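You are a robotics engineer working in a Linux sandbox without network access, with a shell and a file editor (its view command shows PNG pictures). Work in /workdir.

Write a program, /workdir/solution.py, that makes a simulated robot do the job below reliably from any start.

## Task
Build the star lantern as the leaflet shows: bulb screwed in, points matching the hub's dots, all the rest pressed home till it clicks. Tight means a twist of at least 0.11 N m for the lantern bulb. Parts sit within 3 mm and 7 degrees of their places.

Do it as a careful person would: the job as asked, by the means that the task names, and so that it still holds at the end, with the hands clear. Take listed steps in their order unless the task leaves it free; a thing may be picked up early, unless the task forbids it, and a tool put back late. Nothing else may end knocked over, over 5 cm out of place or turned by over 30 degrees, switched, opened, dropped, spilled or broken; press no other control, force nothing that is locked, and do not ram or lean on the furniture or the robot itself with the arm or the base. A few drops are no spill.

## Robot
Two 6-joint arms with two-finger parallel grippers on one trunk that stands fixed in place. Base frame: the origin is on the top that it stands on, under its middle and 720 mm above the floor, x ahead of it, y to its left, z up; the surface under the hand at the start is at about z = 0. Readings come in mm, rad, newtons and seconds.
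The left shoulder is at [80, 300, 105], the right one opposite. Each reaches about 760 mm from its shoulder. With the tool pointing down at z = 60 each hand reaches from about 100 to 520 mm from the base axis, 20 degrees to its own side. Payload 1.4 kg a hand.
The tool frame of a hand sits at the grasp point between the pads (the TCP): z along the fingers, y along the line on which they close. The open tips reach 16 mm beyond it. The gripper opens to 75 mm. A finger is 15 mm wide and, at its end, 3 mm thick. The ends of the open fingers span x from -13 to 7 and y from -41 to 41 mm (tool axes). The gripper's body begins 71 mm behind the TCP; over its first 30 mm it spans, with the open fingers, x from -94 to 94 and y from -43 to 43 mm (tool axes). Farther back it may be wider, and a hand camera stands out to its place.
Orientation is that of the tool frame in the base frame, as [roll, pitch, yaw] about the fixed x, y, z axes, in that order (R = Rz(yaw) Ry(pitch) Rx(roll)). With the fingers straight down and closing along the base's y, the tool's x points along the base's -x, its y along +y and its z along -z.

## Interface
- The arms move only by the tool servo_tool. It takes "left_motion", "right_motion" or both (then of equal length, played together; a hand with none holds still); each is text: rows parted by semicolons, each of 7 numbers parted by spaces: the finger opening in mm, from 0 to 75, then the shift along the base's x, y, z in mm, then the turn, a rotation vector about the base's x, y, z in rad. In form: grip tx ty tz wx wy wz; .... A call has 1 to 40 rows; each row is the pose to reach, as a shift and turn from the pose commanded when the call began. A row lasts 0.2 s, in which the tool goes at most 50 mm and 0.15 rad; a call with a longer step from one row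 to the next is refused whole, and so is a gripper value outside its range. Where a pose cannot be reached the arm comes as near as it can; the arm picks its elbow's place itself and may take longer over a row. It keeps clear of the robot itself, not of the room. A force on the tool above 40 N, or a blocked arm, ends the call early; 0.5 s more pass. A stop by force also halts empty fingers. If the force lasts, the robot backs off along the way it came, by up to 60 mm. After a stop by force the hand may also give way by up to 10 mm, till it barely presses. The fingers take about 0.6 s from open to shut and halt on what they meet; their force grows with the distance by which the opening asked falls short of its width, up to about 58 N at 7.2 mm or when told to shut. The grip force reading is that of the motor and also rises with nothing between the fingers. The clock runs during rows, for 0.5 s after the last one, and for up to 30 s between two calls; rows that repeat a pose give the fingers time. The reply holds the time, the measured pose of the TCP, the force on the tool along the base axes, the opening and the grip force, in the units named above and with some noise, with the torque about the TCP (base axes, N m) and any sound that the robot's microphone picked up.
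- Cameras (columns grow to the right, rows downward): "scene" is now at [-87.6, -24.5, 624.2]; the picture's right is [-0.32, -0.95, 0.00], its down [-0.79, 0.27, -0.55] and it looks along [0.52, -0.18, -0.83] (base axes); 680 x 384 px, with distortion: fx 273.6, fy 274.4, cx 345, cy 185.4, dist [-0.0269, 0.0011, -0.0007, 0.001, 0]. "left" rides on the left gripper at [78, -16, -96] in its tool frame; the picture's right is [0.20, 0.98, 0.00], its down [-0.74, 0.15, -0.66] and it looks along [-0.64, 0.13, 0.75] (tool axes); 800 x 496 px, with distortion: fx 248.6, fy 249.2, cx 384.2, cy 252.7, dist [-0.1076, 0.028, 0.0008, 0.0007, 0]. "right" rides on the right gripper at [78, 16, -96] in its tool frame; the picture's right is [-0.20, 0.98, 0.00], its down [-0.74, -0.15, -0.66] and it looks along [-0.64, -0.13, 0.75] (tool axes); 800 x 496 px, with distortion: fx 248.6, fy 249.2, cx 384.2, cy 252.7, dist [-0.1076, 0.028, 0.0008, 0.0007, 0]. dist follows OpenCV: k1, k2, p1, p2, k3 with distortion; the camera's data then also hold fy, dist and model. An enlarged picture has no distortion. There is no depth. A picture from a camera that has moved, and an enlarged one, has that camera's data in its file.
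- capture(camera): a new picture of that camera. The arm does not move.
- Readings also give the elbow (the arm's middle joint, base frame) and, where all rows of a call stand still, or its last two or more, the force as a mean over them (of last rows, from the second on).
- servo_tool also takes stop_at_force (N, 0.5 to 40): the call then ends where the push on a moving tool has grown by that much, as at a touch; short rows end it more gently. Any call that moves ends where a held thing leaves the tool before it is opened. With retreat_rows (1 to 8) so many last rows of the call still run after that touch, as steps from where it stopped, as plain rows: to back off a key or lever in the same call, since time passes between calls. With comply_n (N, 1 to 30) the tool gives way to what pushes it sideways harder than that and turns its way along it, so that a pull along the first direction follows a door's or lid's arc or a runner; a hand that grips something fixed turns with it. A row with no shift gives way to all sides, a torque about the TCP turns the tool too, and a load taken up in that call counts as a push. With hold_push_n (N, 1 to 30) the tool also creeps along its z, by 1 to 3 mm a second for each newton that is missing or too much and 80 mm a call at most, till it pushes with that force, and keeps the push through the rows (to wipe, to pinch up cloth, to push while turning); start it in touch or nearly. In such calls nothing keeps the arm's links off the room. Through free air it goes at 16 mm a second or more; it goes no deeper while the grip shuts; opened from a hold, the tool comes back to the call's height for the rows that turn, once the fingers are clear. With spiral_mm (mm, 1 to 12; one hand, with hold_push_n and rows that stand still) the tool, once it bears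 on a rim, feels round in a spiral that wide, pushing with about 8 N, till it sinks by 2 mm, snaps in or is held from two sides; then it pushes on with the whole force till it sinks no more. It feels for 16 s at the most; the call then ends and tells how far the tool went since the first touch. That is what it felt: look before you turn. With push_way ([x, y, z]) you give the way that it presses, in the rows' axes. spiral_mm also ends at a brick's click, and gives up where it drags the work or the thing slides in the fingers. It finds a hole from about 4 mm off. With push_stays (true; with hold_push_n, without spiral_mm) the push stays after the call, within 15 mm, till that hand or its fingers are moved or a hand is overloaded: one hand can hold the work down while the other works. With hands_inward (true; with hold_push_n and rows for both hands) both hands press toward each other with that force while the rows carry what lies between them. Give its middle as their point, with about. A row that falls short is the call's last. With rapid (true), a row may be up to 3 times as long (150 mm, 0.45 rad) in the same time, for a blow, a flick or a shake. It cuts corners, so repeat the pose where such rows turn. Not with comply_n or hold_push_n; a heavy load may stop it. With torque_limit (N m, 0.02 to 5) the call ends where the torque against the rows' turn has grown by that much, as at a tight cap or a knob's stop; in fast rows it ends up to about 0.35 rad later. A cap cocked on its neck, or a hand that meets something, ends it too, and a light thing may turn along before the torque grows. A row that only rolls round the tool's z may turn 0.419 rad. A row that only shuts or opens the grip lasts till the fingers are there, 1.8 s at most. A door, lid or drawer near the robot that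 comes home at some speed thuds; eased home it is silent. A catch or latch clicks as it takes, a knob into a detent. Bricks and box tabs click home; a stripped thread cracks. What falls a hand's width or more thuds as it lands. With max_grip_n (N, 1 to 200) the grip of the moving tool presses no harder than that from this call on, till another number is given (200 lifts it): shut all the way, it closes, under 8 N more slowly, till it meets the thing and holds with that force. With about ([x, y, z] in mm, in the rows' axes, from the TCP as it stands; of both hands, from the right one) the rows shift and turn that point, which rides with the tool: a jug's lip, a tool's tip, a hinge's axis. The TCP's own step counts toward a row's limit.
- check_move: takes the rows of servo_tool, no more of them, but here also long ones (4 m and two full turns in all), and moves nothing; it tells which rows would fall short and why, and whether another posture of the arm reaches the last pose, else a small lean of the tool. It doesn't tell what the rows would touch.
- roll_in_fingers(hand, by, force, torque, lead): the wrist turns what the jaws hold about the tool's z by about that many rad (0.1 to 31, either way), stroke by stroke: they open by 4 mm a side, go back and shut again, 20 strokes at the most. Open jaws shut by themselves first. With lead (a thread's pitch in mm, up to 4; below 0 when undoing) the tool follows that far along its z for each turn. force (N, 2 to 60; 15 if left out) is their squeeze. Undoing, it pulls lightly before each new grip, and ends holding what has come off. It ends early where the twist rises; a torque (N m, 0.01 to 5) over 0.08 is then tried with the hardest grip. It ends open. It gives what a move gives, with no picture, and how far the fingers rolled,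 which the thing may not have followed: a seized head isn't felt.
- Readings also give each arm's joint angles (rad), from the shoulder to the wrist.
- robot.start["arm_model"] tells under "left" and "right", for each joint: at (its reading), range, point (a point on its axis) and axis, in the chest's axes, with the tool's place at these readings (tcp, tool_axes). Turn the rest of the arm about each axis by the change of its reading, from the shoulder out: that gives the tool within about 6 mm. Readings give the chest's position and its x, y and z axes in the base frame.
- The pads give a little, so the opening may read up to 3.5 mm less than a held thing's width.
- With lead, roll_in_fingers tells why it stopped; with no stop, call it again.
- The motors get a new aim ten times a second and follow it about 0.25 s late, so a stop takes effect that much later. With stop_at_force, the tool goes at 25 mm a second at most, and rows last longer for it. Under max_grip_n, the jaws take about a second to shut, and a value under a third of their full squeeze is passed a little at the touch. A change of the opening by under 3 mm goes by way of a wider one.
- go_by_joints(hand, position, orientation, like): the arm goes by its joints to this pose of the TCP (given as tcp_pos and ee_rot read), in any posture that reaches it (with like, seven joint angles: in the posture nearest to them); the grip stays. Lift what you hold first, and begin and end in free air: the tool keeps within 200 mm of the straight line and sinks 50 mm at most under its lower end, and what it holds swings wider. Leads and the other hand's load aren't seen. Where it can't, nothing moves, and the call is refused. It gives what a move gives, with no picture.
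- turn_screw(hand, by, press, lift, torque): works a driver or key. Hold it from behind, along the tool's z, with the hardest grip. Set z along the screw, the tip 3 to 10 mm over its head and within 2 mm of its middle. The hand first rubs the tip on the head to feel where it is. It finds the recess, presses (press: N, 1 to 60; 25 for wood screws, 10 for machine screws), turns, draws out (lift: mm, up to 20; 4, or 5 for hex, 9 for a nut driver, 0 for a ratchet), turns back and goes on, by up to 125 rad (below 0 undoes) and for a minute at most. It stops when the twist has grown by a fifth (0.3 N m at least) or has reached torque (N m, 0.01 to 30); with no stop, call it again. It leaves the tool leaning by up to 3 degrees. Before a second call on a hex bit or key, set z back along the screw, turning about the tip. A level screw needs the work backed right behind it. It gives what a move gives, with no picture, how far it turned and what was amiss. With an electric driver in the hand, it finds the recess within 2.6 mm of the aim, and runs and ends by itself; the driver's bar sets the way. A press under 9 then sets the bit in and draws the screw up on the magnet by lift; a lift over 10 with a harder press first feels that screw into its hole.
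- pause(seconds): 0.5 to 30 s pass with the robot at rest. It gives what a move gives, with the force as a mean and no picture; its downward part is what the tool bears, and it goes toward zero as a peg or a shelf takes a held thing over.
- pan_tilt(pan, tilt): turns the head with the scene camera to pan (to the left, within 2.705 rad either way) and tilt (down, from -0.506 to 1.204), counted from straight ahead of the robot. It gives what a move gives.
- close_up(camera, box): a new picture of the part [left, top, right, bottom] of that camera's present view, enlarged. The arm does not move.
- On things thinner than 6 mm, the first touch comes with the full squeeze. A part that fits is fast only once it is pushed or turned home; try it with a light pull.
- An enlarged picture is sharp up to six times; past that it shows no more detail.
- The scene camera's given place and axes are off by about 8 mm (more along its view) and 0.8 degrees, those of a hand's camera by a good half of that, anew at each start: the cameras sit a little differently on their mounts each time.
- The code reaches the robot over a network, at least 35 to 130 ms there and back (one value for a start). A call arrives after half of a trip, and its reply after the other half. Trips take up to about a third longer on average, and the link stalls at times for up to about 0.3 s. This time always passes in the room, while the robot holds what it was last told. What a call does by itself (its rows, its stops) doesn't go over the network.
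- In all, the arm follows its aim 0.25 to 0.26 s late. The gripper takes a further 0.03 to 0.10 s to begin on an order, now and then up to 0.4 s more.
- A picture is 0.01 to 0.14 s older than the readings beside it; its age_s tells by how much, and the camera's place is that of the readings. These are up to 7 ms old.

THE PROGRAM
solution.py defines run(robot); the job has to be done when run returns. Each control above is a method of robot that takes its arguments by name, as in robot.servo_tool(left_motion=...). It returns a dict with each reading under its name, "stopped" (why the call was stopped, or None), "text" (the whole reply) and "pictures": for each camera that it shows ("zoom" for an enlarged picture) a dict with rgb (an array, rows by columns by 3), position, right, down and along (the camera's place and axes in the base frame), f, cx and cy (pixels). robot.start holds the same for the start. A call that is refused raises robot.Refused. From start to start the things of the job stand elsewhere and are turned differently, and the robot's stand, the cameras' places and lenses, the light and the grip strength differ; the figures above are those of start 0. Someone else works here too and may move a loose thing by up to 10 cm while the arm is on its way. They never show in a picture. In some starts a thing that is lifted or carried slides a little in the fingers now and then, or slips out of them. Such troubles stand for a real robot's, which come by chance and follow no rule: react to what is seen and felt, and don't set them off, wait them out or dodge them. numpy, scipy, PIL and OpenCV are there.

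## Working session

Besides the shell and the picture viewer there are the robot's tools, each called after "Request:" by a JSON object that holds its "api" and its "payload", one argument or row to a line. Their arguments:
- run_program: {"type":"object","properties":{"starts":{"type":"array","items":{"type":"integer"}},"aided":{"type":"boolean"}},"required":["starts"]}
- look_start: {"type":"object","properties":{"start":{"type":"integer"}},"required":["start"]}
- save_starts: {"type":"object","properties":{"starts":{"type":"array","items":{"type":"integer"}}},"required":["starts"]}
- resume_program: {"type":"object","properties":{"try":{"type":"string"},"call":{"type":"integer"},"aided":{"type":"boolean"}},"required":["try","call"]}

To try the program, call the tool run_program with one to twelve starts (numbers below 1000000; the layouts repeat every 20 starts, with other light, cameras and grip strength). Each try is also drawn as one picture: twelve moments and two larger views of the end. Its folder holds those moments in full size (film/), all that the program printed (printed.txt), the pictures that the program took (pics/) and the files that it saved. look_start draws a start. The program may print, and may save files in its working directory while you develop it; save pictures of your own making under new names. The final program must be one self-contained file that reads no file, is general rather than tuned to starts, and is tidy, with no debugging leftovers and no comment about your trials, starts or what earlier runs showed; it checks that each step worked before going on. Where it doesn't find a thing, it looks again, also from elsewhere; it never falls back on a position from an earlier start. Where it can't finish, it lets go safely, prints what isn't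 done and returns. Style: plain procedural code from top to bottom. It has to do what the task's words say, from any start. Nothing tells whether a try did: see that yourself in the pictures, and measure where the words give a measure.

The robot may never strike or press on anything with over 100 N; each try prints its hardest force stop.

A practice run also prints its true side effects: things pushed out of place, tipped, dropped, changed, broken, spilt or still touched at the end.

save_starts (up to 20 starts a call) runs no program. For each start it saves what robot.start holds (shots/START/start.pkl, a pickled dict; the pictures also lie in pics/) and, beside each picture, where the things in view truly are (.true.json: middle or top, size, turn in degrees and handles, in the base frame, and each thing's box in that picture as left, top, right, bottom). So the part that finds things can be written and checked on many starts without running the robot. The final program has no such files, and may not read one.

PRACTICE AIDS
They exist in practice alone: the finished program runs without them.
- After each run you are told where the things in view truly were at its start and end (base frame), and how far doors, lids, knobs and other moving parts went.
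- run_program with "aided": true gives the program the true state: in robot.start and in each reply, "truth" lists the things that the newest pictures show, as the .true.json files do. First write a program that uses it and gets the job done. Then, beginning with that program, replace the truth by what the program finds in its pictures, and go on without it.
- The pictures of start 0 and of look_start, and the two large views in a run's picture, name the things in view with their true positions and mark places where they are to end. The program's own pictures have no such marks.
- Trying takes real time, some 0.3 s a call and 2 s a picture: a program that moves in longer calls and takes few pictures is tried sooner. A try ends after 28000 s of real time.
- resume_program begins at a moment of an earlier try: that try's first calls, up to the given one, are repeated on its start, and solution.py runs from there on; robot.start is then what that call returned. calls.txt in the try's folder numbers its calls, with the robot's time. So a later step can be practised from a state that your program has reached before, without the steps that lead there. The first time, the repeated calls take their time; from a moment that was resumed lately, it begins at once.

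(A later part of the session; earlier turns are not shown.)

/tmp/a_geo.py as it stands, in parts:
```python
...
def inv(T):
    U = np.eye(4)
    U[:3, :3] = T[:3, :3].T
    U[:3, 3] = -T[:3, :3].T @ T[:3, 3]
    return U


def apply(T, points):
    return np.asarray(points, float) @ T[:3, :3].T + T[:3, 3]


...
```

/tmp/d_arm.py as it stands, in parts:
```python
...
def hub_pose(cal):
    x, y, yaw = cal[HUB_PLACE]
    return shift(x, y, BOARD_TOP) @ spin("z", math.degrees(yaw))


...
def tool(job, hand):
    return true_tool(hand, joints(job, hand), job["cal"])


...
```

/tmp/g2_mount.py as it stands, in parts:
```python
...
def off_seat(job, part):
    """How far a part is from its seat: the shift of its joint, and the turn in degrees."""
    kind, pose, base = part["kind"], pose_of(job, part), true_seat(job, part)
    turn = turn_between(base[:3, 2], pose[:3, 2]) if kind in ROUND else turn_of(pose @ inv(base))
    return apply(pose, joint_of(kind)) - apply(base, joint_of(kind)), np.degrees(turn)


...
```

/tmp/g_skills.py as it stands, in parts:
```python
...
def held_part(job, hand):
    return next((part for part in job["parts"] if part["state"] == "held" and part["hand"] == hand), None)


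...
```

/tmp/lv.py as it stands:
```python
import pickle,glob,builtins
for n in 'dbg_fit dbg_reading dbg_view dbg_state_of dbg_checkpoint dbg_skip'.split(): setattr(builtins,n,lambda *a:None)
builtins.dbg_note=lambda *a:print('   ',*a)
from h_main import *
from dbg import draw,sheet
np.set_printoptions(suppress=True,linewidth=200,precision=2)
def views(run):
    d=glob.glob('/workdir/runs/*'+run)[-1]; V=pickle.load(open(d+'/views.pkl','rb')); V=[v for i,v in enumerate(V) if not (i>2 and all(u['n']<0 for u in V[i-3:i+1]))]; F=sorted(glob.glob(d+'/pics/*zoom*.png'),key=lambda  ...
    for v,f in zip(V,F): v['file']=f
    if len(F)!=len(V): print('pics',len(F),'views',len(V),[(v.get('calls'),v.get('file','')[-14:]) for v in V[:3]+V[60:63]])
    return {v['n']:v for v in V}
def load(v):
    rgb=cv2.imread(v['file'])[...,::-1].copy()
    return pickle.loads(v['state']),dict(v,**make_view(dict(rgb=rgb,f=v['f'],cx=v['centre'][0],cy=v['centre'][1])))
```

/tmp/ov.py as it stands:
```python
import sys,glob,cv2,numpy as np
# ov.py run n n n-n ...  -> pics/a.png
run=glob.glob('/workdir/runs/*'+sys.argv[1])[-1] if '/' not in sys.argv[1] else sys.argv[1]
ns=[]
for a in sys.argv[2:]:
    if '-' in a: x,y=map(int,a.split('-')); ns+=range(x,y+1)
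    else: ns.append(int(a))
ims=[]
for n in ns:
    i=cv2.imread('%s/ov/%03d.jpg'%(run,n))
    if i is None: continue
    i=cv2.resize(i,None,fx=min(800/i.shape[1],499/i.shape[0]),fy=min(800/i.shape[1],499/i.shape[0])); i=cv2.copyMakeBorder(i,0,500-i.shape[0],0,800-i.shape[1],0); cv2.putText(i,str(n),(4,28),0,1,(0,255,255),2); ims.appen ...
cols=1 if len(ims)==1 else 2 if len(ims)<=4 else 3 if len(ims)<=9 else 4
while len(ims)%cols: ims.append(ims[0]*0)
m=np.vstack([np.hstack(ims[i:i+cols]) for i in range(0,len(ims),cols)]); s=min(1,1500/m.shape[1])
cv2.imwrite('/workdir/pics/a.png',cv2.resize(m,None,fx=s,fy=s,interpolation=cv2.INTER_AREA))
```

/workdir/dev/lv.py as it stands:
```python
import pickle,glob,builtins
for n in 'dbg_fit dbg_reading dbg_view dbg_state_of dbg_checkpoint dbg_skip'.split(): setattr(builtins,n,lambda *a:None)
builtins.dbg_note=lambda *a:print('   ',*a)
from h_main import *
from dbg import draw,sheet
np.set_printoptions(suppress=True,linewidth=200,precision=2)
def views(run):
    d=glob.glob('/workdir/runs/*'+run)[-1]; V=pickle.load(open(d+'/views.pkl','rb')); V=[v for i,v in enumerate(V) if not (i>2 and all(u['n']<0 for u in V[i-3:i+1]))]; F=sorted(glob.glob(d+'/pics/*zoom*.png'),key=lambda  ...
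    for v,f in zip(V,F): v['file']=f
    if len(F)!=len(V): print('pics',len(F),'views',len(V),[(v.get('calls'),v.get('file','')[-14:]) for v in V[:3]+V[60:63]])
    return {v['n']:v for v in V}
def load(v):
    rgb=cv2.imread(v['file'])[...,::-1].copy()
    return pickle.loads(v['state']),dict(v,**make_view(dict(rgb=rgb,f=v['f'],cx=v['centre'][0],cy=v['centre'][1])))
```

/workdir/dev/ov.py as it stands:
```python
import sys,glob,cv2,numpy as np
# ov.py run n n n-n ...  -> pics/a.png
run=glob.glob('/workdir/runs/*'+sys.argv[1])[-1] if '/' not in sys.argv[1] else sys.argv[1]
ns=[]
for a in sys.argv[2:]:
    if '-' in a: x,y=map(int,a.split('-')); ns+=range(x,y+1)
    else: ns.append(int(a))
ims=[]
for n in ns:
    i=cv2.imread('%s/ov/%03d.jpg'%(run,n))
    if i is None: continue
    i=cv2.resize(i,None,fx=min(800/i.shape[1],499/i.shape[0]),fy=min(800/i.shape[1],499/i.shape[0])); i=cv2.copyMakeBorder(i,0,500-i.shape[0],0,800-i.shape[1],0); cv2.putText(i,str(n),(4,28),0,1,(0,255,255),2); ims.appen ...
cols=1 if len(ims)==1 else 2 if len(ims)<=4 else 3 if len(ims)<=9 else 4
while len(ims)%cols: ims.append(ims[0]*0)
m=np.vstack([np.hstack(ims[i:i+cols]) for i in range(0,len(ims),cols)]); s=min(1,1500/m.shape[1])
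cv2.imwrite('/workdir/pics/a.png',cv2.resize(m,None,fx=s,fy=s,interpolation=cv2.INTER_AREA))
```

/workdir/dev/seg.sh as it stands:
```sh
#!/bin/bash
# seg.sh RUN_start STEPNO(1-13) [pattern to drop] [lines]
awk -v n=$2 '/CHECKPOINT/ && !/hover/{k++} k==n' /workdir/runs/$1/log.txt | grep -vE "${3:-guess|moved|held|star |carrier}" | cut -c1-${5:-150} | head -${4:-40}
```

View /workdir/pics/a.png

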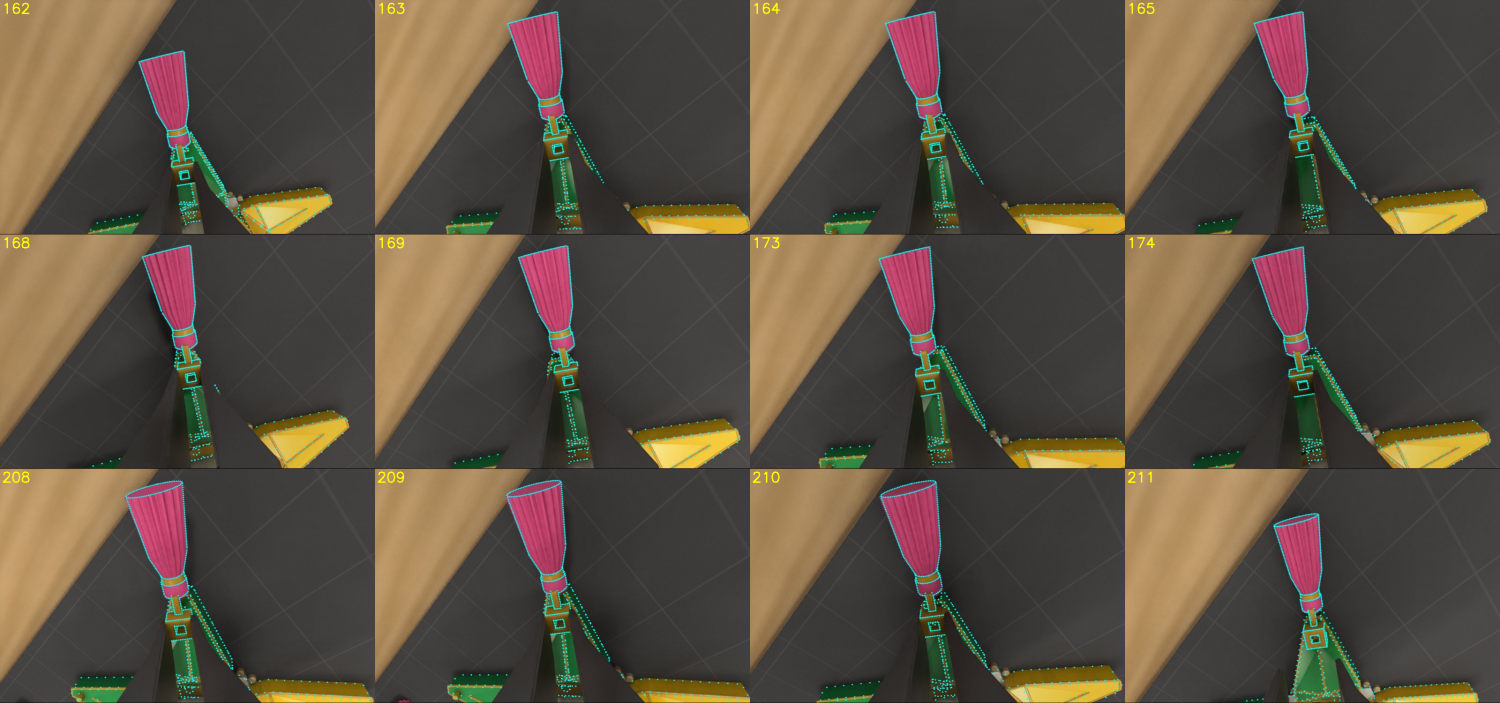

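```bash
cd /workdir/dev; ./r <<'EOF'
from lv import *
V=views('023_start40')
for n in (164,165,168,169,173,174,177,182,189,197,209,210):
    job,v=load(V[n]); hand=v['camera']; T=tool(job,hand)
    top=apply(job['star'],[[0,0,16.3+59.5],[0,0,16.3+44]])
    part=held_part(job,hand)
    print(n,'knob in tool frame',apply(inv(T),top).round(1).tolist(),'off',off_seat(job,part)[0].round(1), job['reading'][hand+'_ft_force'], job['reading'][hand+'_moment'])
EOF
./seg.sh 023_start43 12 'guess|moved|star |carrier|held' 60 170
```

```text
164 knob in tool frame [[-97.3, -11.1, -56.3], [-101.9, -9.1, -41.6]] off [ 1.8  2.7 13.5] [2.4, 5.3, 9.8] [-0.98, -0.84, 0.1]
165 knob in tool frame [[-109.7, 3.4, -54.1], [-112.5, 3.4, -38.9]] off [-7.   0.4  6.4] [0.7, -1.5, 7.0] [-0.11, 0.09, 0.08]
168 knob in tool frame [[-96.3, 8.8, -59.0], [-101.0, 6.2, -44.5]] off [-0.2  0.  11.8] [-0.9, 1.9, 9.8] [-0.77, -0.75, -0.17]
169 knob in tool frame [[-108.5, -2.5, -52.8], [-111.3, -3.1, -37.6]] off [-0.4  6.3  6.7] [2.7, 2.1, 5.5] [-0.03, 0.04, 0.01]
173 knob in tool frame [[-96.6, -7.2, -56.6], [-100.6, -5.1, -41.7]] off [ 0.9 -2.9  8.9] [0.4, 2.0, 6.0] [-0.44, -0.37, 0.01]
174 knob in tool frame [[-109.5, 4.2, -48.7], [-111.5, 4.0, -33.3]] off [-4.4 -2.9  4.9] [1.0, -0.2, 6.8] [-0.14, 0.11, 0.0]
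177 knob in tool frame [[-96.3, 7.9, -57.0], [-100.2, 5.2, -42.2]] off [ 3.  -0.4  8.4] [-0.2, 1.3, 6.9] [-0.49, -0.51, -0.13]
182 knob in tool frame [[-97.9, -10.8, -55.5], [-101.7, -8.9, -40.6]] off [2.7 0.8 9.1] [-1.9, -0.4, 5.9] [-0.5, -0.53, 0.06]
189 knob in tool frame [[-98.6, 11.1, -58.4], [-102.5, 8.5, -43.6]] off [-1.  -2.3  6.3] [-2.0, 0.2, 4.7] [-0.22, -0.35, -0.19]
197 knob in tool frame [[-99.7, -12.5, -56.6], [-103.7, -10.6, -41.7]] off [2.2 4.1 9.2] [2.6, 2.5, 5.7] [-0.57, -0.4, 0.05]
209 knob in tool frame [[-105.0, -16.5, -46.2], [-107.2, -13.4, -31.2]] off [2.3 0.8 6.2] [-1.4, -0.5, 1.0] [-0.04, 0.05, 0.0]
210 knob in tool frame [[-115.2, -5.8, -38.8], [-115.2, -4.7, -23.4]] off [-0.3 -0.  -0.2] [2.3, 2.5, 1.2] [-0.01, 0.13, 0.07]
[459 602s p150] CHECKPOINT tassel real 1358
[459 602s p150] PLAN tassel right (22.4, -75, 0, 0) 0 18.6 False [ 353. -356.   18.] [0.1 0.9 0.5]
[461 610s p151] seen from above tassel [-0.2 -3.4 -0.4] [-1.2 -0.4 -0.3] 0.2449163653201125 0
[463 612s p152] approach 21 quality 0.63 off [-0.1 -1.   0.3]
[465 613s p153] approach 0 quality 0.67 off [-0.6  1.1  0.5]
[466 615s p153] gripped tassel 21.1 30.8
[477 627s p156] PLAN tassel right (13.7, 90, 0, 18) 0 12.4 True [ 280. -263.   25.] [0. 0. 1.]
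[479 636s p157] seen from above tassel [-5.  -4.6  1.6] [ 4.4 -1.9  3.4] 3.908585315076423 0
[481 637s p158] approach 12 quality 0.59 off [-1.  -1.6  3.6]
[483 639s p159] approach 0 quality 0.40 off [-2.6 -1.   5.8]
[487 642s p160] approach 0 quality 0.33 off [-1.5  3.6  2.8]
[491 644s p161] approach 0 quality 0.65 off [-1.7  3.5  2.6]
[492 646s p161] gripped tassel 13.0 30.9
[496 651s p163] CHECKPOINT hover tassel real 1478
[502 656s p165]   >> tassel touch [-1.9  0.1  3.6] [-12.2   1.9   0.4] [-0.17 -0.99 -0.  ] 12
[504 660s p166]   >> tassel felt in [-1.8  1.6  3.1] [-0.9 -1.4 -0.6]
[506 665s p167]   >> tassel wiggled [-2.5  2.8  3.3] [ 0.1 -1.8  0. ]
[510 668s p169] socket [ 4.6 -0.2] [ 0.7 -2.3]
[513 671s p170] LIFT [ 0.8 -1.   8. ] [0.54, 0.54, 0.17] [ 2.2 -0.1  0.1]
[520 677s p172]   >> tassel touch [-1.1  1.   3.7] [ 2.  12.2  0.1] [-0.99  0.17 -0.01] 12
[522 682s p173]   >> tassel felt in [-0.9  2.5  3.4] [-0.1 -0.8  0.8]
[524 686s p174]   >> tassel wiggled [-2.   3.2  3.8] [-0.4 -1.   0.6]
[528 690s p176] socket [ 4.9 -0.5] [-3. -4.]
[531 692s p177] LIFT [2.2 0.2 9.6] [0.54, 0.53, 0.18] [1.1 0.1 0.3]
[538 698s p180]   >> tassel touch [-2.7  1.1  2.9] [-12.1   2.    0.3] [-0.17 -0.99 -0.  ] 12
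[540 703s p181]   >> tassel felt in [-2.1  1.1  2.8] [-0.6 -1.3 -1.2]
[542 707s p182]   >> tassel wiggled [-1.4  1.5  2.9] [ 0.1 -1.4 -0.1]
[546 711s p184] socket [3.8 1.1] [-5.6 -3.4]
[549 713s p185] LIFT [ 0.  -0.5 10.4] [0.54, 0.54, 0.18] [ 1.1 -0.1  0.4]
[556 720s p187]   >> tassel touch [-1.1 -1.1  2.6] [ 2.1 11.8  0.1] [-0.99  0.17 -0.01] 12
[558 724s p188]   >> tassel felt in [-1.3  0.3  2.8] [-0.3 -0.3  0.3]
[560 728s p189]   >> tassel wiggled [-1.7  2.3  2.8] [-0.1 -1.   0.1]
[564 732s p191] socket [4.6 0.2] [-5.7 -4.3]
[567 734s p192] LIFT [ 1.5  0.5 10.5] [0.54, 0.54, 0.12] [ 0.8 -0.   0.4]
[574 740s p195]   >> tassel touch [-2.  -1.2 -1.9] [-11.8   2.2   0.2] [-0.17 -0.99 -0.  ] 12
[575 740s p195] TEXT None heard: snap [-0.4, -0.5, -0.7] [-2.5, 2.2, 4.6]
[576 745s p196]   >> tassel felt in [-0.8 -1.8 -4.3] [ 0.4 -0.4 -0.9]
[581 750s p197] RESULT tassel 0.73 0.73 [-1.1  2.6  2.8] [-1.1 -3.  -1.4]
[581 750s p197] STEP tassel True 148s
```

```bash
cd /workdir/dev; ./seg.sh 023_start51 12 'guess|moved|star |carrier|held' 70 150; ./seg.sh 023_start62 11 'guess|moved|star |carrier|held' 45 150
```

```text
[522 705s p175] CHECKPOINT tassel real 1533
[522 705s p175] PLAN tassel right (22.4, -165, 0, 0) 0 36.1 False [336.  48.  21.] [ 0.1  0.8 -0.6]
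[524 716s p176] seen from above tassel [-2.5 -1.8  1.5] [ 1.5  2.3 -0.8] 0.7930567810434203 0
[526 717s p177] approach 20 quality 0.72 off [-0.2 -1.   0.1]
[529 719s p178] approach 0 quality 0.70 off [-0.4 -0.8 -0.5]
[530 721s p178] gripped tassel 20.8 30.6
[541 734s p181] PLAN tassel left (13.7, 0, 180, -12) -8 15.2 False [325.  35.  20.] [0.1 0.  1. ]
[545 750s p182] seen from above tassel [-1.6 -1.3 -1.1] [-8.   4.7 -0.1] 9.330786795179296 4
[547 751s p183] approach 18 quality 0.61 off [ 0.4  0.3 -1. ]
[549 752s p184] approach 0 quality 0.62 off [ 1.  -3.3  2.4]
[553 755s p185] approach 0 quality 0.58 off [ 0.  -0.9  0.5]
[554 756s p185] gripped tassel 13.0 26.2
[564 767s p188] PLAN tassel left (22.4, -60, 180, 0) 0 17.7 False [467. 169.  18.] [0.1 0.9 0.5]
[566 774s p189] seen from above tassel [-1.5  1.8  0.1] [ 1.5 -1.5 -0.5] 0.6252229292080728 0
[568 775s p190] approach 22 quality 0.53 off [-1.4 -1.2 -0.1]
[572 778s p191] approach 0 quality 0.48 off [ 0.2 -0.1 -0.5]
[573 779s p191] gripped tassel 19.8 26.6
[576 786s p192] late [-0.002 -0.016 -0.024  0.034  0.004 -0.005]
[585 795s p194] PLAN tassel right (13.7, 0, 180, -12) -8 14.0 True [ 283. -169.   25.] [0. 0. 1.]
[589 810s p195] seen from above tassel [ 1.2 -0.2  0.4] [1.2 2.  0.5] 5.6996239867900265 4
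[593 813s p196] approach 16 quality 0.54 off [ 0.4 -3.9 -0.4]
[597 816s p197] approach 0 quality 0.57 off [2.9 0.8 4.4]
[601 819s p198] approach 0 quality 0.58 off [-3.1  0.7  2.4]
[603 821s p198] PLAN tassel right (13.7, 0, 180, -36) -8 12.7 True [ 283. -169.   25.] [0. 0. 1.]
[605 827s p199] seen from above tassel [-5.4 -2.1 -0.6] [ 0.5 -6.   2.5] 11.85963006340283 inf
[605 827s p199] PLAN tassel left (22.4, -60, 0, 0) 0 16.6 False [307.  89.  18.] [0.1 0.9 0.5]
[609 843s p200] seen from above tassel [-1.1  0.9  0.3] [1.6 2.6 1. ] 1.4333871598664394 0
[612 845s p201] approach 21 quality 0.65 off [-0.6 -0.3 -1.2]
[616 848s p202] approach 0 quality 0.66 off [-0.7  0.9 -2.9]
[619 850s p203] approach 0 quality 0.66 off [-0.7  0.7 -0.9]
[620 851s p203] gripped tassel 20.6 26.1
[630 862s p206] PLAN tassel right (13.7, 0, 180, 0) -8 9.6 True [ 283. -169.   25.] [0. 0. 1.]
[634 877s p207] seen from above tassel [-0.6  3.1 -0.4] [-0.  -4.2 -0.1] 5.694940868919686 4
[638 881s p208] approach 16 quality 0.65 off [-1.2 -0.9 -0.9]
[642 883s p209] approach 0 quality 0.54 off [ 2.7 -0.3  6.9]
[646 886s p210] approach 0 quality 0.56 off [1.3 2.2 3.3]
[650 888s p211] approach 0 quality 0.61 off [ 0.7 -1.7  3.3]
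[652 891s p211] PLAN tassel right (13.7, 0, 180, -12) -16 6.5 True [ 283. -169.   25.] [0. 0. 1.]
[654 893s p212] seen from above tassel [-12.8   1.2  -8.1] [ -3.6 -38.5  -0.7] 19.56742007060003 4
[654 893s p212] PLAN tassel left (22.4, -75, 0, 0) 0 17.2 False [293.  84.  18.] [0.1 0.9 0.5]
[657 908s p213] seen from above tassel [-0.3 -2.1  0.2] [1.6 4.9 0.3] 0.14524008137965225 0
[659 910s p214] approach 20 quality 0.59 off [ 0.7 -0.6  1.4]
[661 911s p215] approach 0 quality 0.61 off [-0.1 -0.5  0.5]
[662 912s p215] gripped tassel 20.6 26.5
[673 924s p218] PLAN tassel right (13.7, 0, 180, -12) -8 11.3 True [ 283. -169.   25.] [0. 0. 1.]
[677 940s p219] seen from above tassel [-0.4  0.1 -0.4] [ 1.4 -2.6 -0.8] 7.1330547499999515 4
[680 942s p220] approach 17 quality 0.56 off [-1.9 -1.5  0.6]
[682 944s p221] approach 0 quality 0.61 off [ 3.3 -0.8  2.6]
[686 946s p222] approach 0 quality 0.59 off [-0.7  0.2  1.4]
[687 948s p222] gripped tassel 13.0 31.2
[691 954s p224] CHECKPOINT hover tassel real 1999
[696 958s p226]   >> tassel touch [-1.9 -0.4  0.7] [-12.    2.6  -0. ] [-0.17 -0.98  0.01] 12
[697 958s p226] TEXT None heard: snap [1.4, 1.4, 1.4] [-0.3, 1.1, 5.6]
[698 962s p227]   >> tassel felt in [-0.3  0.2 -5.8] [-1.1 -0.3 -1. ]
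[703 967s p228] RESULT tassel 0.76 0.76 [ 0.2 -0.   0.5] [ 1.1  0.7 -0.9]
[703 967s p228] STEP tassel True 263s
[391 518s p131] CHECKPOINT tassel real 1178
[391 518s p131] PLAN tassel right (22.4, 60, 180, 0) 0 16.7 False [342. -67.  18.] [ 0.1 -0.9  0.5]
[393 529s p132] seen from above tassel [-3.4 -3.1  0.2] [-2.4  1.  -0.4] 0.33027280597636044 0
[395 530s p133] approach 22 quality 0.54 off [-0.6  2.3  1.9]
[399 533s p134] approach 0 quality 0.51 off [-0.8 -0.3  0.4]
[400 535s p134] gripped tassel 19.9 27.0
[410 546s p137] PLAN tassel left (13.7, 0, 180, -12) 16 16.6 True [235. 219.  25.] [0. 0. 1.]
[412 562s p137] late [-0.002 -0.034  0.019 -0.005 -0.003 -0.005]
[414 563s p138] seen from above tassel [2.6 0.8 0.3] [-1.5  2.6  0.2] 5.886443603402815 4
[419 569s p138] PLAN tassel right (22.4, 60, 0, 0) 0 16.8 False [303. -52.  18.] [ 0.1 -0.9  0.5]
[422 586s p139] seen from above tassel [-0.7 -1.7  0.9] [-3.3  0.1 -0.5] 0.21842638467860975 0
[424 587s p140] approach 21 quality 0.69 off [-0.9  1.   0.9]
[427 589s p141] approach 0 quality 0.66 off [ 2.3 -1.   0.2]
[428 591s p141] gripped tassel 21.1 26.8
[439 604s p144] PLAN tassel left (13.7, 0, 180, 0) 8 9.7 True [235. 219.  25.] [0. 0. 1.]
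[443 622s p145] seen from above tassel [ 0.5 -3.4 -0.5] [-2.4 -2.8  0.1] 7.346219115256674 inf
[443 622s p145] PLAN tassel left (13.7, 90, 180, 27) 0 12.4 True [235. 219.  25.] [0. 0. 1.]
[445 634s p146] seen from above tassel [-0.8  6.   3.5] [-0.4  2.9 -3.1] 2.5770805964972805 0
[447 636s p147] approach 12 quality 0.64 off [-0.1  0.4  3.8]
[449 637s p148] approach 0 quality 0.57 off [-0.9 -0.3  1.5]
[450 638s p148] gripped tassel 13.5 31.3
[455 647s p150] CHECKPOINT hover tassel real 1423
[461 652s p152]   >> tassel touch [-1.6 -0.3  2.6] [-1.7 12.4 -0. ] [-0.99 -0.16  0.01] 12
[462 652s p152] TEXT None heard: snap [0.0, 1.2, 4.1] [0.4, 0.0, 1.3]
[463 657s p153]   >> tassel felt in [-0.9  0.3 -3.8] [-0.1  0.9 -0.8]
[468 662s p154] RESULT tassel 0.73 0.75 [ 0.8 -1.4  5.5] [-1.2 -0.8 -0.5]
[468 662s p154] STEP tassel True 144s
```

```bash
cd /workdir/dev; ./r <<'EOF'
from lv import *
V=views('023_start51')
for n in (196,197,198,209,210,211,221,222):
    job,v=load(V[n]); hand=v['camera']; T=tool(job,hand)
    top=apply(hub_pose(job['cal']),[[0,0,16.3+59.5],[0,0,16.3+44]])
    print(n,'knob in tool frame',apply(inv(T),top).round(1).tolist(), job['reading'][hand+'_ft_force'], job['reading'][hand+'_moment'], job['cal'][38:40])
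EOF
python3 ov.py 023_start51 195-198 207-212 221 222; ./seg.sh 023_start62 11 'guess|star |carrier|held' 45 150 | sed -n 18,32p
```

```text
196 knob in tool frame [[253.2, 13.3, -120.2], [253.7, 26.2, -111.5]] [1.0, 4.2, -0.5] [-0.03, -0.05, -0.05] [ 376.99 -102.26]
197 knob in tool frame [[254.7, 16.9, -134.6], [255.3, 29.8, -126.0]] [3.8, 11.7, 0.8] [-0.17, 0.08, 0.02] [ 376.99 -102.26]
198 knob in tool frame [[260.1, 23.4, -116.3], [260.3, 35.6, -106.7]] [6.0, 12.9, 1.8] [-0.06, 0.15, 0.01] [ 376.99 -102.26]
209 knob in tool frame [[200.2, -78.7, 48.2], [199.1, -66.0, 56.9]] [-1.1, 4.2, 2.3] [-0.04, 0.11, -0.04] [ 376.99 -102.26]
210 knob in tool frame [[194.2, -77.4, 64.2], [192.8, -64.0, 72.0]] [-0.9, 6.0, 1.5] [-0.09, 0.1, -0.02] [ 376.99 -102.26]
211 knob in tool frame [[191.9, -81.4, 63.1], [190.7, -68.1, 71.0]] [-2.1, -6.1, 2.2] [0.08, -0.04, -0.01] [ 376.99 -102.26]
221 knob in tool frame [[200.6, -31.3, -61.4], [201.0, -18.2, -53.3]] [-2.8, -3.7, 2.7] [-0.06, 0.01, -0.09] [ 376.99 -102.26]
222 knob in tool frame [[199.9, -27.1, -60.5], [200.2, -14.5, -51.5]] [-1.1, 4.3, -3.4] [0.15, -0.05, -0.08] [ 376.99 -102.26]
[426 589s p140] moved, off by [-1.   0.5  0.6] [-0.1  0.1  0.1]
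[427 589s p141] approach 0 quality 0.66 off [ 2.3 -1.   0.2]
[428 591s p141] gripped tassel 21.1 26.8
[434 598s p143] moved, off by [ 0.  -0.9 -3.8] [-0.3  0.3 -0.1]
[439 604s p144] PLAN tassel left (13.7, 0, 180, 0) 8 9.7 True [235. 219.  25.] [0. 0. 1.]
[443 622s p145] seen from above tassel [ 0.5 -3.4 -0.5] [-2.4 -2.8  0.1] 7.346219115256674 inf
[443 622s p145] PLAN tassel left (13.7, 90, 180, 27) 0 12.4 True [235. 219.  25.] [0. 0. 1.]
[445 634s p146] seen from above tassel [-0.8  6.   3.5] [-0.4  2.9 -3.1] 2.5770805964972805 0
[446 636s p146] moved, off by [-0.3  0.2  0.6] [ 0.4 -0.1 -0.1]
[447 636s p147] approach 12 quality 0.64 off [-0.1  0.4  3.8]
[448 637s p147] moved, off by [-0.7 -0.6  0. ] [ 0.2  0.2 -0. ]
[449 637s p148] approach 0 quality 0.57 off [-0.9 -0.3  1.5]
[450 638s p148] gripped tassel 13.5 31.3
[455 647s p150] CHECKPOINT hover tassel real 1423
[456 648s p150] moved, off by [-0.5 -0.2 -0.9] [ 0.3 -0.7 -0.2]
```

View /workdir/pics/a.png

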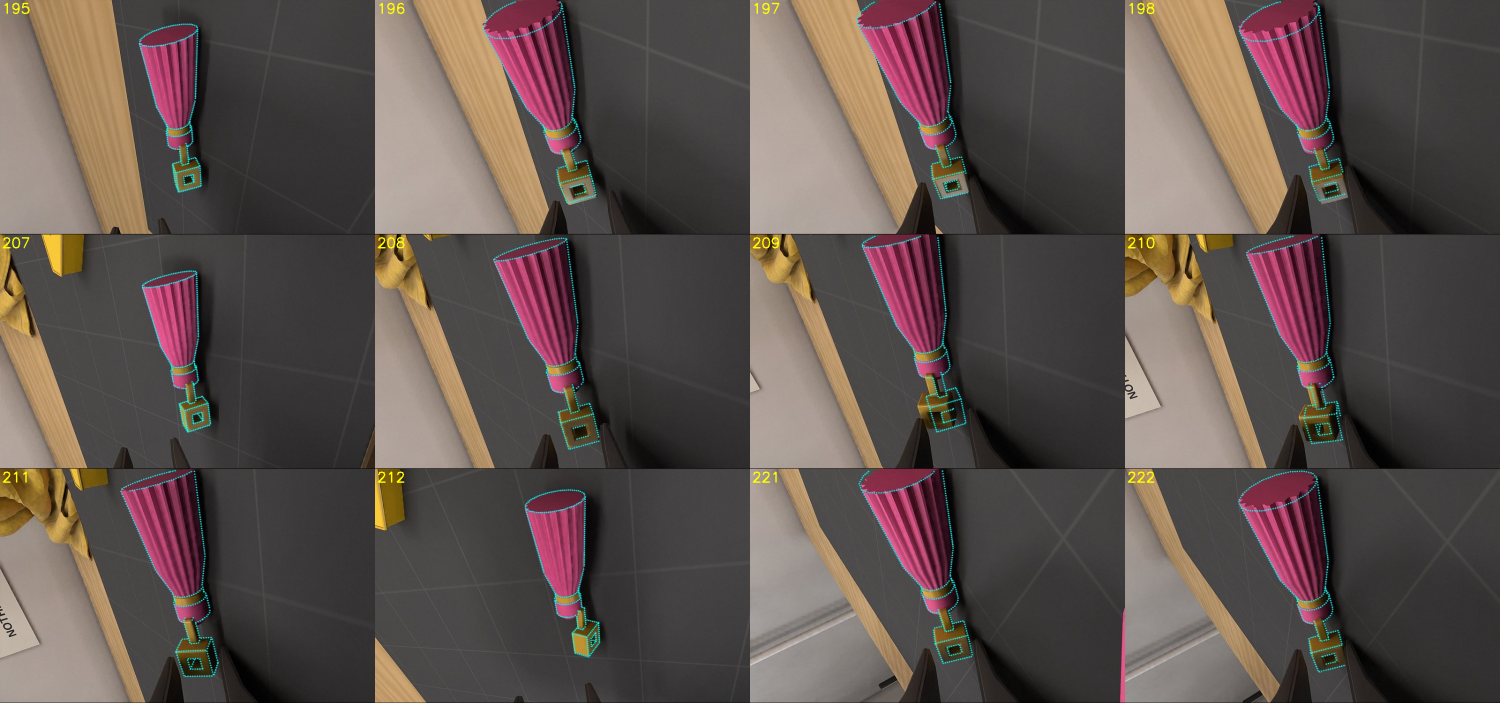

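```bash
cd /workdir/dev; ./r <<'EOF'
from lv import *
rows=[]
for d in sorted(glob.glob('/workdir/runs/0[12][0-9]_start*')):
    if d.split('/')[-1]<'019': continue
    try: V=pickle.load(open(d+'/views.pkl','rb'))
    except Exception: continue
    for v in V:
        if v['camera']!='scene' and 'joints' in v:
            job=pickle.loads(v['state']); h=v['camera']
            rows.append((d.split('/')[-1],v['n'],h,v['joints'],job[h]['lead'],job['reading'][h+'_moment'],job['reading'][h+'_ft_force']))
print(len(rows))
seen=set()
for r in rows:
    q=r[3]
    if q[3]>1.36 and abs(q[5])>1.3 and (r[0],round(q[5],1)) not in seen:
        seen.add((r[0],round(q[5],1))); print(r[0],r[1],r[2],q.round(2),(r[4]*1000).round(),r[5],r[6])
EOF
grep -h late /workdir/runs/02[0-5]*/log.txt | awk '{m=0; for(i=5;i<=NF;i++){x=$i; gsub(/[\[\]]/,"",x); if(x<0)x=-x; if(x+0>m)m=x+0}; if(m>0.045) print}'
```

```text
6438
019_start0 40 right [ 0.74  0.75  0.9   1.43  1.53 -1.83] [  2.  19. -15.  18.  -8.  -5.] [0.02, -0.08, -0.05] [-4.2, -3.9, -2.7]
019_start0 161 right [ 0.67  0.35  1.37  1.37  1.53 -1.62] [ 5. 12. -7.  4.  6. -4.] [0.0, -0.1, -0.06] [-3.8, -2.5, -3.9]
019_start1 58 right [-0.22  0.89  0.78  1.49  1.83 -1.65] [ -4.  16. -11.   7.   9.  -5.] [0.04, -0.07, -0.02] [-7.9, 2.0, -2.5]
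019_start1 59 right [-0.2   0.92  0.84  1.41  1.84 -1.64] [ -5. -15.  15.  -8.  -8.  -4.] [0.03, 0.01, 0.03] [-4.1, -0.3, -1.1]
019_start1 61 right [-0.2   1.03  0.71  1.47  1.84 -1.47] [ 5. 14. -8.  9.  9.  5.] [0.05, -0.01, 0.04] [1.7, -0.6, 1.0]
019_start11 78 right [0.16 0.69 1.01 1.4  1.53 1.61] [-5. 12. -4.  6. 11. -5.] [0.09, -0.03, -0.09] [-9.6, -1.2, -3.5]
019_start11 96 right [ 0.98  0.73  0.98  1.38  1.54 -1.69] [  5.  20. -14.  20.   7.  -1.] [0.06, 0.04, -0.01] [-1.1, -3.2, 0.0]
019_start11 161 right [0.43 0.35 1.38 1.37 1.53 1.7 ] [ 3. 10. -6.  7. -6.  6.] [0.06, -0.03, 0.04] [-4.7, -2.6, -3.0]
019_start13 47 right [ 0.54  0.7   0.99  1.41  1.54 -1.62] [ 6. 12. -6.  8.  1. -1.] [0.02, -0.04, -0.03] [-3.1, -3.3, -0.9]
019_start13 80 left [-0.36  0.65  1.12  1.38  1.55 -1.52] [-4.  8. -4. -5.  1. -8.] [-0.07, -0.13, 0.06] [-10.8, 4.7, -3.9]
019_start13 128 right [0.91 0.85 0.79 1.37 1.53 1.42] [  8. -26.  14. -20.  -5.   9.] [-0.17, 0.01, 0.0] [6.3, 8.2, 3.6]
019_start13 151 right [0.45 0.34 1.38 1.36 1.55 1.75] [  2. -11.  12. -12. -10.  -3.] [-0.09, -0.04, -0.08] [-3.0, -1.5, -0.6]
019_start2 49 left [-0.56  0.62  1.12  1.38  1.58 -1.62] [-1.  8.  1. -1. -7. -8.] [-0.14, -0.04, 0.02] [-10.0, 6.5, -4.8]
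019_start2 121 left [-0.77  0.96  0.66  1.44  1.3   1.83] [  2. -32.  20. -20.   6.   8.] [0.03, 0.14, -0.05] [12.5, -10.0, 2.6]
019_start3 84 right [ 1.2   0.82  0.83  1.37  1.61 -1.69] [ 7. 14. -8.  7. 11. -2.] [-0.13, 0.0, -0.13] [1.5, 1.2, 1.7]
019_start4 97 right [1.04 0.97 0.64 1.37 1.5  1.5 ] [-2.  6. -7.  2. -1.  7.] [-0.11, 0.07, 0.02] [2.3, 5.4, 1.2]
019_start4 125 left [-0.98  0.74  1.02  1.42  1.68  1.6 ] [ 1. 13. -9.  7. -5.  7.] [-0.04, -0.07, -0.03] [-7.3, 11.3, -3.3]
019_start4 143 right [ 0.86  0.33  1.4   1.4   1.55 -1.75] [  5. -14.  -5.   5.  11.  -4.] [0.08, 0.05, -0.11] [1.4, 3.1, -0.5]
019_start6 77 right [ 0.63  0.98  0.64  1.47  1.77 -1.84] [  5.  14. -11.   9.   8.  -5.] [0.06, -0.03, -0.03] [-10.8, -9.9, -4.5]
019_start6 122 right [0.73 0.82 0.84 1.4  1.54 1.76] [  2. -19.  20. -18.   8.   2.] [0.0, 0.07, 0.0] [7.5, 6.5, 2.0]
019_start6 133 left [-0.88  0.88  0.74  1.45  1.55 -1.53] [ -1. -25.  20. -18.  -2.  -8.] [0.05, 0.0, 0.04] [4.3, -5.0, 1.2]
019_start7 36 right [-0.33  0.71  0.97  1.45  1.55  1.81] [ 5. 11. -3.  7. -1.  7.] [-0.03, 0.02, 0.02] [0.2, -0.2, 0.8]
019_start7 139 right [-0.49  0.37  1.38  1.38  1.56  1.62] [ -4. -17.   4.   3.  -9.   6.] [-0.06, -0.06, 0.02] [2.8, -1.6, -0.7]
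019_start7 147 right [0.43 0.38 1.37 1.39 1.54 1.74] [  2.  11. -10.  11.   5.   3.] [0.06, -0.06, 0.03] [-6.0, -2.9, -3.7]
020_start10 114 right [ 1.31  0.72  1.03  1.39  1.76 -1.31] [ 4. 12. -6. -0.  5. -7.] [0.04, 0.06, 0.0] [-2.5, -11.1, -2.9]
020_start10 223 right [ 0.35  0.1   1.94  1.4   1.54 -1.78] [  3. -13.  -8.   8.  -6.   8.] [-0.04, -0.09, 0.03] [0.0, -1.2, -3.3]
020_start12 82 left [-0.77  0.94  0.61  1.39  1.57 -1.65] [-5. 13. -7.  2. -6. -4.] [-0.07, 0.0, 0.01] [-8.6, 7.7, -3.2]
020_start12 142 right [-0.86  0.84  0.86  1.47  1.61  1.84] [ -7. -22.   5.  -6. -14.  -8.] [-0.01, 0.04, -0.02] [0.5, -0.4, -0.9]
020_start15 103 right [ 1.07  0.72  0.99  1.37  1.56 -1.44] [ 8. 11. -4. -1.  5. -3.] [0.01, 0.08, -0.05] [0.3, -0.5, -1.4]
020_start15 146 left [-0.04  1.06  0.6   1.39  1.04  1.54] [  3.  16. -11.  12.  -7.   8.] [0.1, 0.02, 0.04] [1.2, -0.5, 0.4]
020_start15 170 right [ 0.3   0.59  1.    1.45  1.57 -1.67] [-2. -7. -3.  6.  5. -6.] [0.04, -0.09, -0.11] [-7.5, -2.2, -3.7]
020_start18 47 right [-0.32  0.48  1.37  1.36  1.58  1.67] [  5. -14.  10. -15.  -2.   7.] [0.02, 0.05, 0.04] [4.9, -2.1, 2.0]
020_start18 124 right [ 0.04 -0.7   2.42  1.38  1.4  -1.44] [ -8.   4. -15.  10. -10. -10.] [-0.04, -0.04, -0.03] [-1.8, 2.6, -2.5]
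020_start19 113 right [0.86 0.69 1.05 1.37 1.54 1.34] [ 6. 12. -4.  5.  9.  8.] [0.09, 0.01, 0.06] [-5.0, -6.9, -2.3]
020_start21 55 right [-0.57  0.9   0.78  1.48  1.3   1.67] [ -6. -18.   6.  -5.  -5.   3.] [0.09, 0.06, 0.02] [12.6, -9.5, 3.2]
020_start21 64 right [-0.13  0.81  0.9   1.4   1.82 -1.9 ] [ -4.  15. -10.   5.   6.  -6.] [0.03, -0.11, -0.04] [-13.8, 2.9, -4.2]
020_start21 78 right [-1.14 -0.56  2.33  1.43  1.57  1.51] [ -6. -10. -12.  11.  -0. -10.] [-0.09, -0.03, 0.03] [-0.2, 0.7, -3.0]
020_start21 94 right [-0.54 -0.51  2.38  1.36  2.01  1.59] [  4. -16.   8.  -5.   9.   1.] [0.07, 0.05, 0.08] [0.6, -2.1, 2.0]
020_start21 123 right [ 1.03  0.65  1.14  1.41  1.56 -1.55] [ 4. 12. -9.  3. -6. -5.] [0.08, -0.08, -0.04] [-5.8, -8.7, -3.2]
020_start26 74 right [0.3  0.94 0.65 1.48 1.28 1.92] [  4.  17. -13.   9.  -8.   5.] [-0.01, -0.05, 0.01] [-8.0, -2.3, -1.9]
020_start36 105 right [0.89 0.73 0.98 1.36 1.53 1.47] [  8.  16. -14.   6.   2.   8.] [-0.06, -0.02, 0.08] [-6.1, -9.7, -2.4]
020_start9 63 right [ 0.46  0.75  0.9   1.45  1.57 -1.8 ] [  8.  18. -17.  13.   7.  -3.] [0.1, 0.0, -0.07] [-6.7, -3.9, -2.7]
023_start14 70 left [-1.22  0.99  0.6   1.44  1.85 -1.83] [ -5. -30.  20. -20.   7.  -7.] [0.02, 0.05, 0.0] [1.9, -7.8, 1.3]
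023_start17 89 right [-0.21  0.66  1.06  1.45  1.6   1.73] [ -4.  16. -12.  11.   4.   7.] [0.06, 0.07, -0.01] [2.3, 0.4, 0.8]
023_start17 92 right [-0.19  0.69  1.09  1.42  1.6   1.75] [  4. -21. -11.  14.   7.   4.] [0.0, -0.08, 0.0] [0.6, -0.4, -1.3]
023_start21 55 right [-0.21  0.77  0.96  1.39  1.81 -1.87] [ -5.  15. -12.   8.   8.  -6.] [0.05, -0.06, 0.0] [-12.1, 3.2, -3.4]
023_start21 64 right [-0.13  0.93  0.73  1.49  1.82 -1.74] [ 1. 11. -3.  2.  9. -5.] [0.05, 0.0, -0.06] [-5.7, 0.9, -1.4]
023_start21 104 right [0.53 0.93 0.68 1.39 1.59 1.68] [  4. -15.   0.  -1.   5.   3.] [-0.02, 0.06, 0.03] [5.6, 3.3, 0.7]
023_start21 113 right [ 0.25  0.42  1.51  1.37  1.56 -1.63] [  3. -17.  -7.   8.  -3.   3.] [0.01, -0.15, 0.02] [-4.3, -1.1, -4.0]
023_start26 71 right [0.3  0.93 0.64 1.47 1.28 1.93] [ 4. 18. -4. 17.  8.  6.] [0.0, 0.0, 0.02] [-3.1, -2.2, -0.8]
023_start36 118 right [0.89 0.74 0.93 1.37 1.55 1.47] [ 7. 16. -4.  4.  8.  8.] [-0.05, 0.06, 0.04] [3.4, 1.9, 2.6]
023_start40 40 right [ 0.72  0.72  0.95  1.42  1.54 -1.76] [  4.  17. -14.  11.  -2.  -6.] [0.01, -0.02, -0.01] [-5.8, -5.2, -2.4]
023_start40 105 right [ 1.08  0.74  0.95  1.38  1.56 -1.51] [ 7. 10.  0. -8. 13. -4.] [0.05, 0.02, -0.05] [-4.2, -9.8, -4.0]
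023_start40 129 right [ 1.16  0.74  0.95  1.39  1.53 -1.42] [ 7. 11. -1. -5. -2. -3.] [0.04, -0.02, -0.03] [-3.1, -5.6, -1.6]
023_start40 153 right [ 0.69  0.36  1.37  1.38  1.55 -1.61] [ 6.  9. -3.  2. 10. -5.] [0.04, -0.01, -0.07] [-3.9, -3.4, -2.8]
023_start51 68 right [ 0.46  0.7   1.04  1.36  1.8  -1.55] [ -3.  16. -10.  10.   8.  -5.] [0.12, -0.01, -0.07] [-9.0, -4.5, -3.0]
023_start51 92 right [ 0.98  0.72  0.99  1.38  1.54 -1.68] [  4.  17. -13.   7.  -3.  -5.] [-0.06, -0.01, -0.02] [0.4, -0.7, -0.1]
023_start55 83 right [0.37 0.85 0.78 1.37 1.32 1.96] [  7.  13.  -4.   4. -13.   8.] [0.01, -0.08, 0.07] [-5.3, -2.8, -2.2]
023_start55 124 right [ 1.09  0.74  0.95  1.42  1.61 -1.42] [ 9. 13. -5. -8. 16. -0.] [0.04, 0.06, -0.08] [-2.5, -4.4, -1.2]
023_start55 143 left [-0.05  1.07  0.55  1.43  1.04  1.56] [ -3. -32.  20. -20.  -8.   6.] [0.09, -0.09, 0.0] [0.8, -0.1, -0.8]
023_start55 146 left [-0.04  1.03  0.64  1.4   1.06  1.55] [ -3.  32. -18.  15.   6.   1.] [-0.04, -0.08, 0.0] [-9.9, -0.6, -1.4]
023_start62 49 left [-0.55  0.6   1.14  1.37  1.57 -1.7 ] [-5. 11. -1.  2.  2. -5.] [-0.11, -0.05, -0.01] [-4.8, 3.3, -2.3]
023_start62 58 left [-0.56  0.71  1.02  1.38  1.31  1.57] [ 3. 12. -2.  2. -8.  7.] [0.01, -0.09, -0.01] [-6.5, 4.0, -2.0]
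023_start62 114 left [-0.78  0.92  0.71  1.41  1.31  1.85] [ -1.  14. -11.   9.  -9.   9.] [-0.04, -0.1, -0.02] [-10.9, 8.3, -4.1]
023_start9 61 right [0.27 0.76 0.9  1.45 1.56 1.69] [  4.  12. -10.  11.   0.   4.] [0.01, 0.01, 0.05] [0.5, -0.9, 0.3]
023_start9 169 right [-0.68  0.5   1.17  1.42  1.6   1.62] [ -7.  11.   0.   1. -14.   2.] [-0.01, 0.11, 0.03] [3.5, -2.2, 2.2]
023_start9 187 right [-0.92  0.82  0.82  1.43  1.48  1.46] [-3. -6. 10. -8. -8.  6.] [0.0, 0.05, 0.03] [2.8, -2.5, 2.2]
025_start26 94 right [ 1.08  0.82  0.83  1.39  1.56 -1.52] [  3.  17. -12.  16.   8.  -5.] [0.12, 0.01, -0.03] [-4.4, -8.5, -3.9]
025_start46 104 right [ 0.26  0.42  1.51  1.37  1.55 -1.61] [ -4. -13.  -8.   9. -10.  -5.] [-0.06, -0.08, -0.04] [-1.4, 0.2, -2.2]
025_start6 97 right [0.66 0.81 0.85 1.41 1.54 1.71] [  5.  16. -11.  -3.  -0.   6.] [0.1, -0.01, 0.05] [-9.6, -7.3, -3.8]
[254 360s p85] late [ 0.002  0.021 -0.032  0.047 -0.02  -0.008]
[428 580s p141] late [ 0.003  0.022 -0.049  0.034  0.017  0.005]
[230 332s p86] late [ 0.007  0.031 -0.064  0.025 -0.007 -0.011]
[33 32s p22] late [ 0.002  0.034 -0.067  0.057 -0.001  0.004]
[377 540s p115] late [-0.001  0.042 -0.081  0.048 -0.001  0.   ]
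[107 136s p59] late [ 0.004  0.018 -0.046  0.026 -0.001  0.006]
[27 25s p18] late [-0.004  0.024 -0.049  0.029  0.007 -0.006]
[32 29s p23] late [ 0.01   0.006 -0.05   0.044 -0.009 -0.001]
[365 492s p130] late [ 0.007  0.024 -0.026  0.047  0.001 -0.01 ]
[188 270s p69] late [ 0.001  0.038 -0.076  0.047  0.001  0.009]
[272 367s p97] late [-0.006  0.04  -0.07   0.027  0.009  0.005]
[310 428s p103] late [-0.002  0.027 -0.056  0.035 -0.001 -0.005]
[116 123s p70] late [-0.005 -0.046  0.084 -0.032 -0.005 -0.003]
[26 22s p18] late [-0.004  0.027 -0.056  0.034 -0.003 -0.005]
[30 27s p20] late [ 0.011  0.041 -0.095  0.064 -0.009  0.001]
[218 315s p72] late [ 0.005  0.071 -0.137  0.076  0.015 -0.011]
[30 26s p21] late [ 0.001 -0.005  0.046 -0.015  0.007  0.01 ]
[265 390s p96] late [ 0.001  0.031 -0.057  0.014 -0.02  -0.008]
[221 326s p81] late [ 0.001  0.024 -0.046 -0.112  0.007  0.011]
[226 336s p81] late [-0.186  0.012 -0.029 -0.002 -0.145 -0.184]
[30 26s p21] late [ 0.009  0.005 -0.047  0.052 -0.006  0.009]
[262 358s p92] late [ 0.002  0.038 -0.061  0.033  0.007 -0.004]
```

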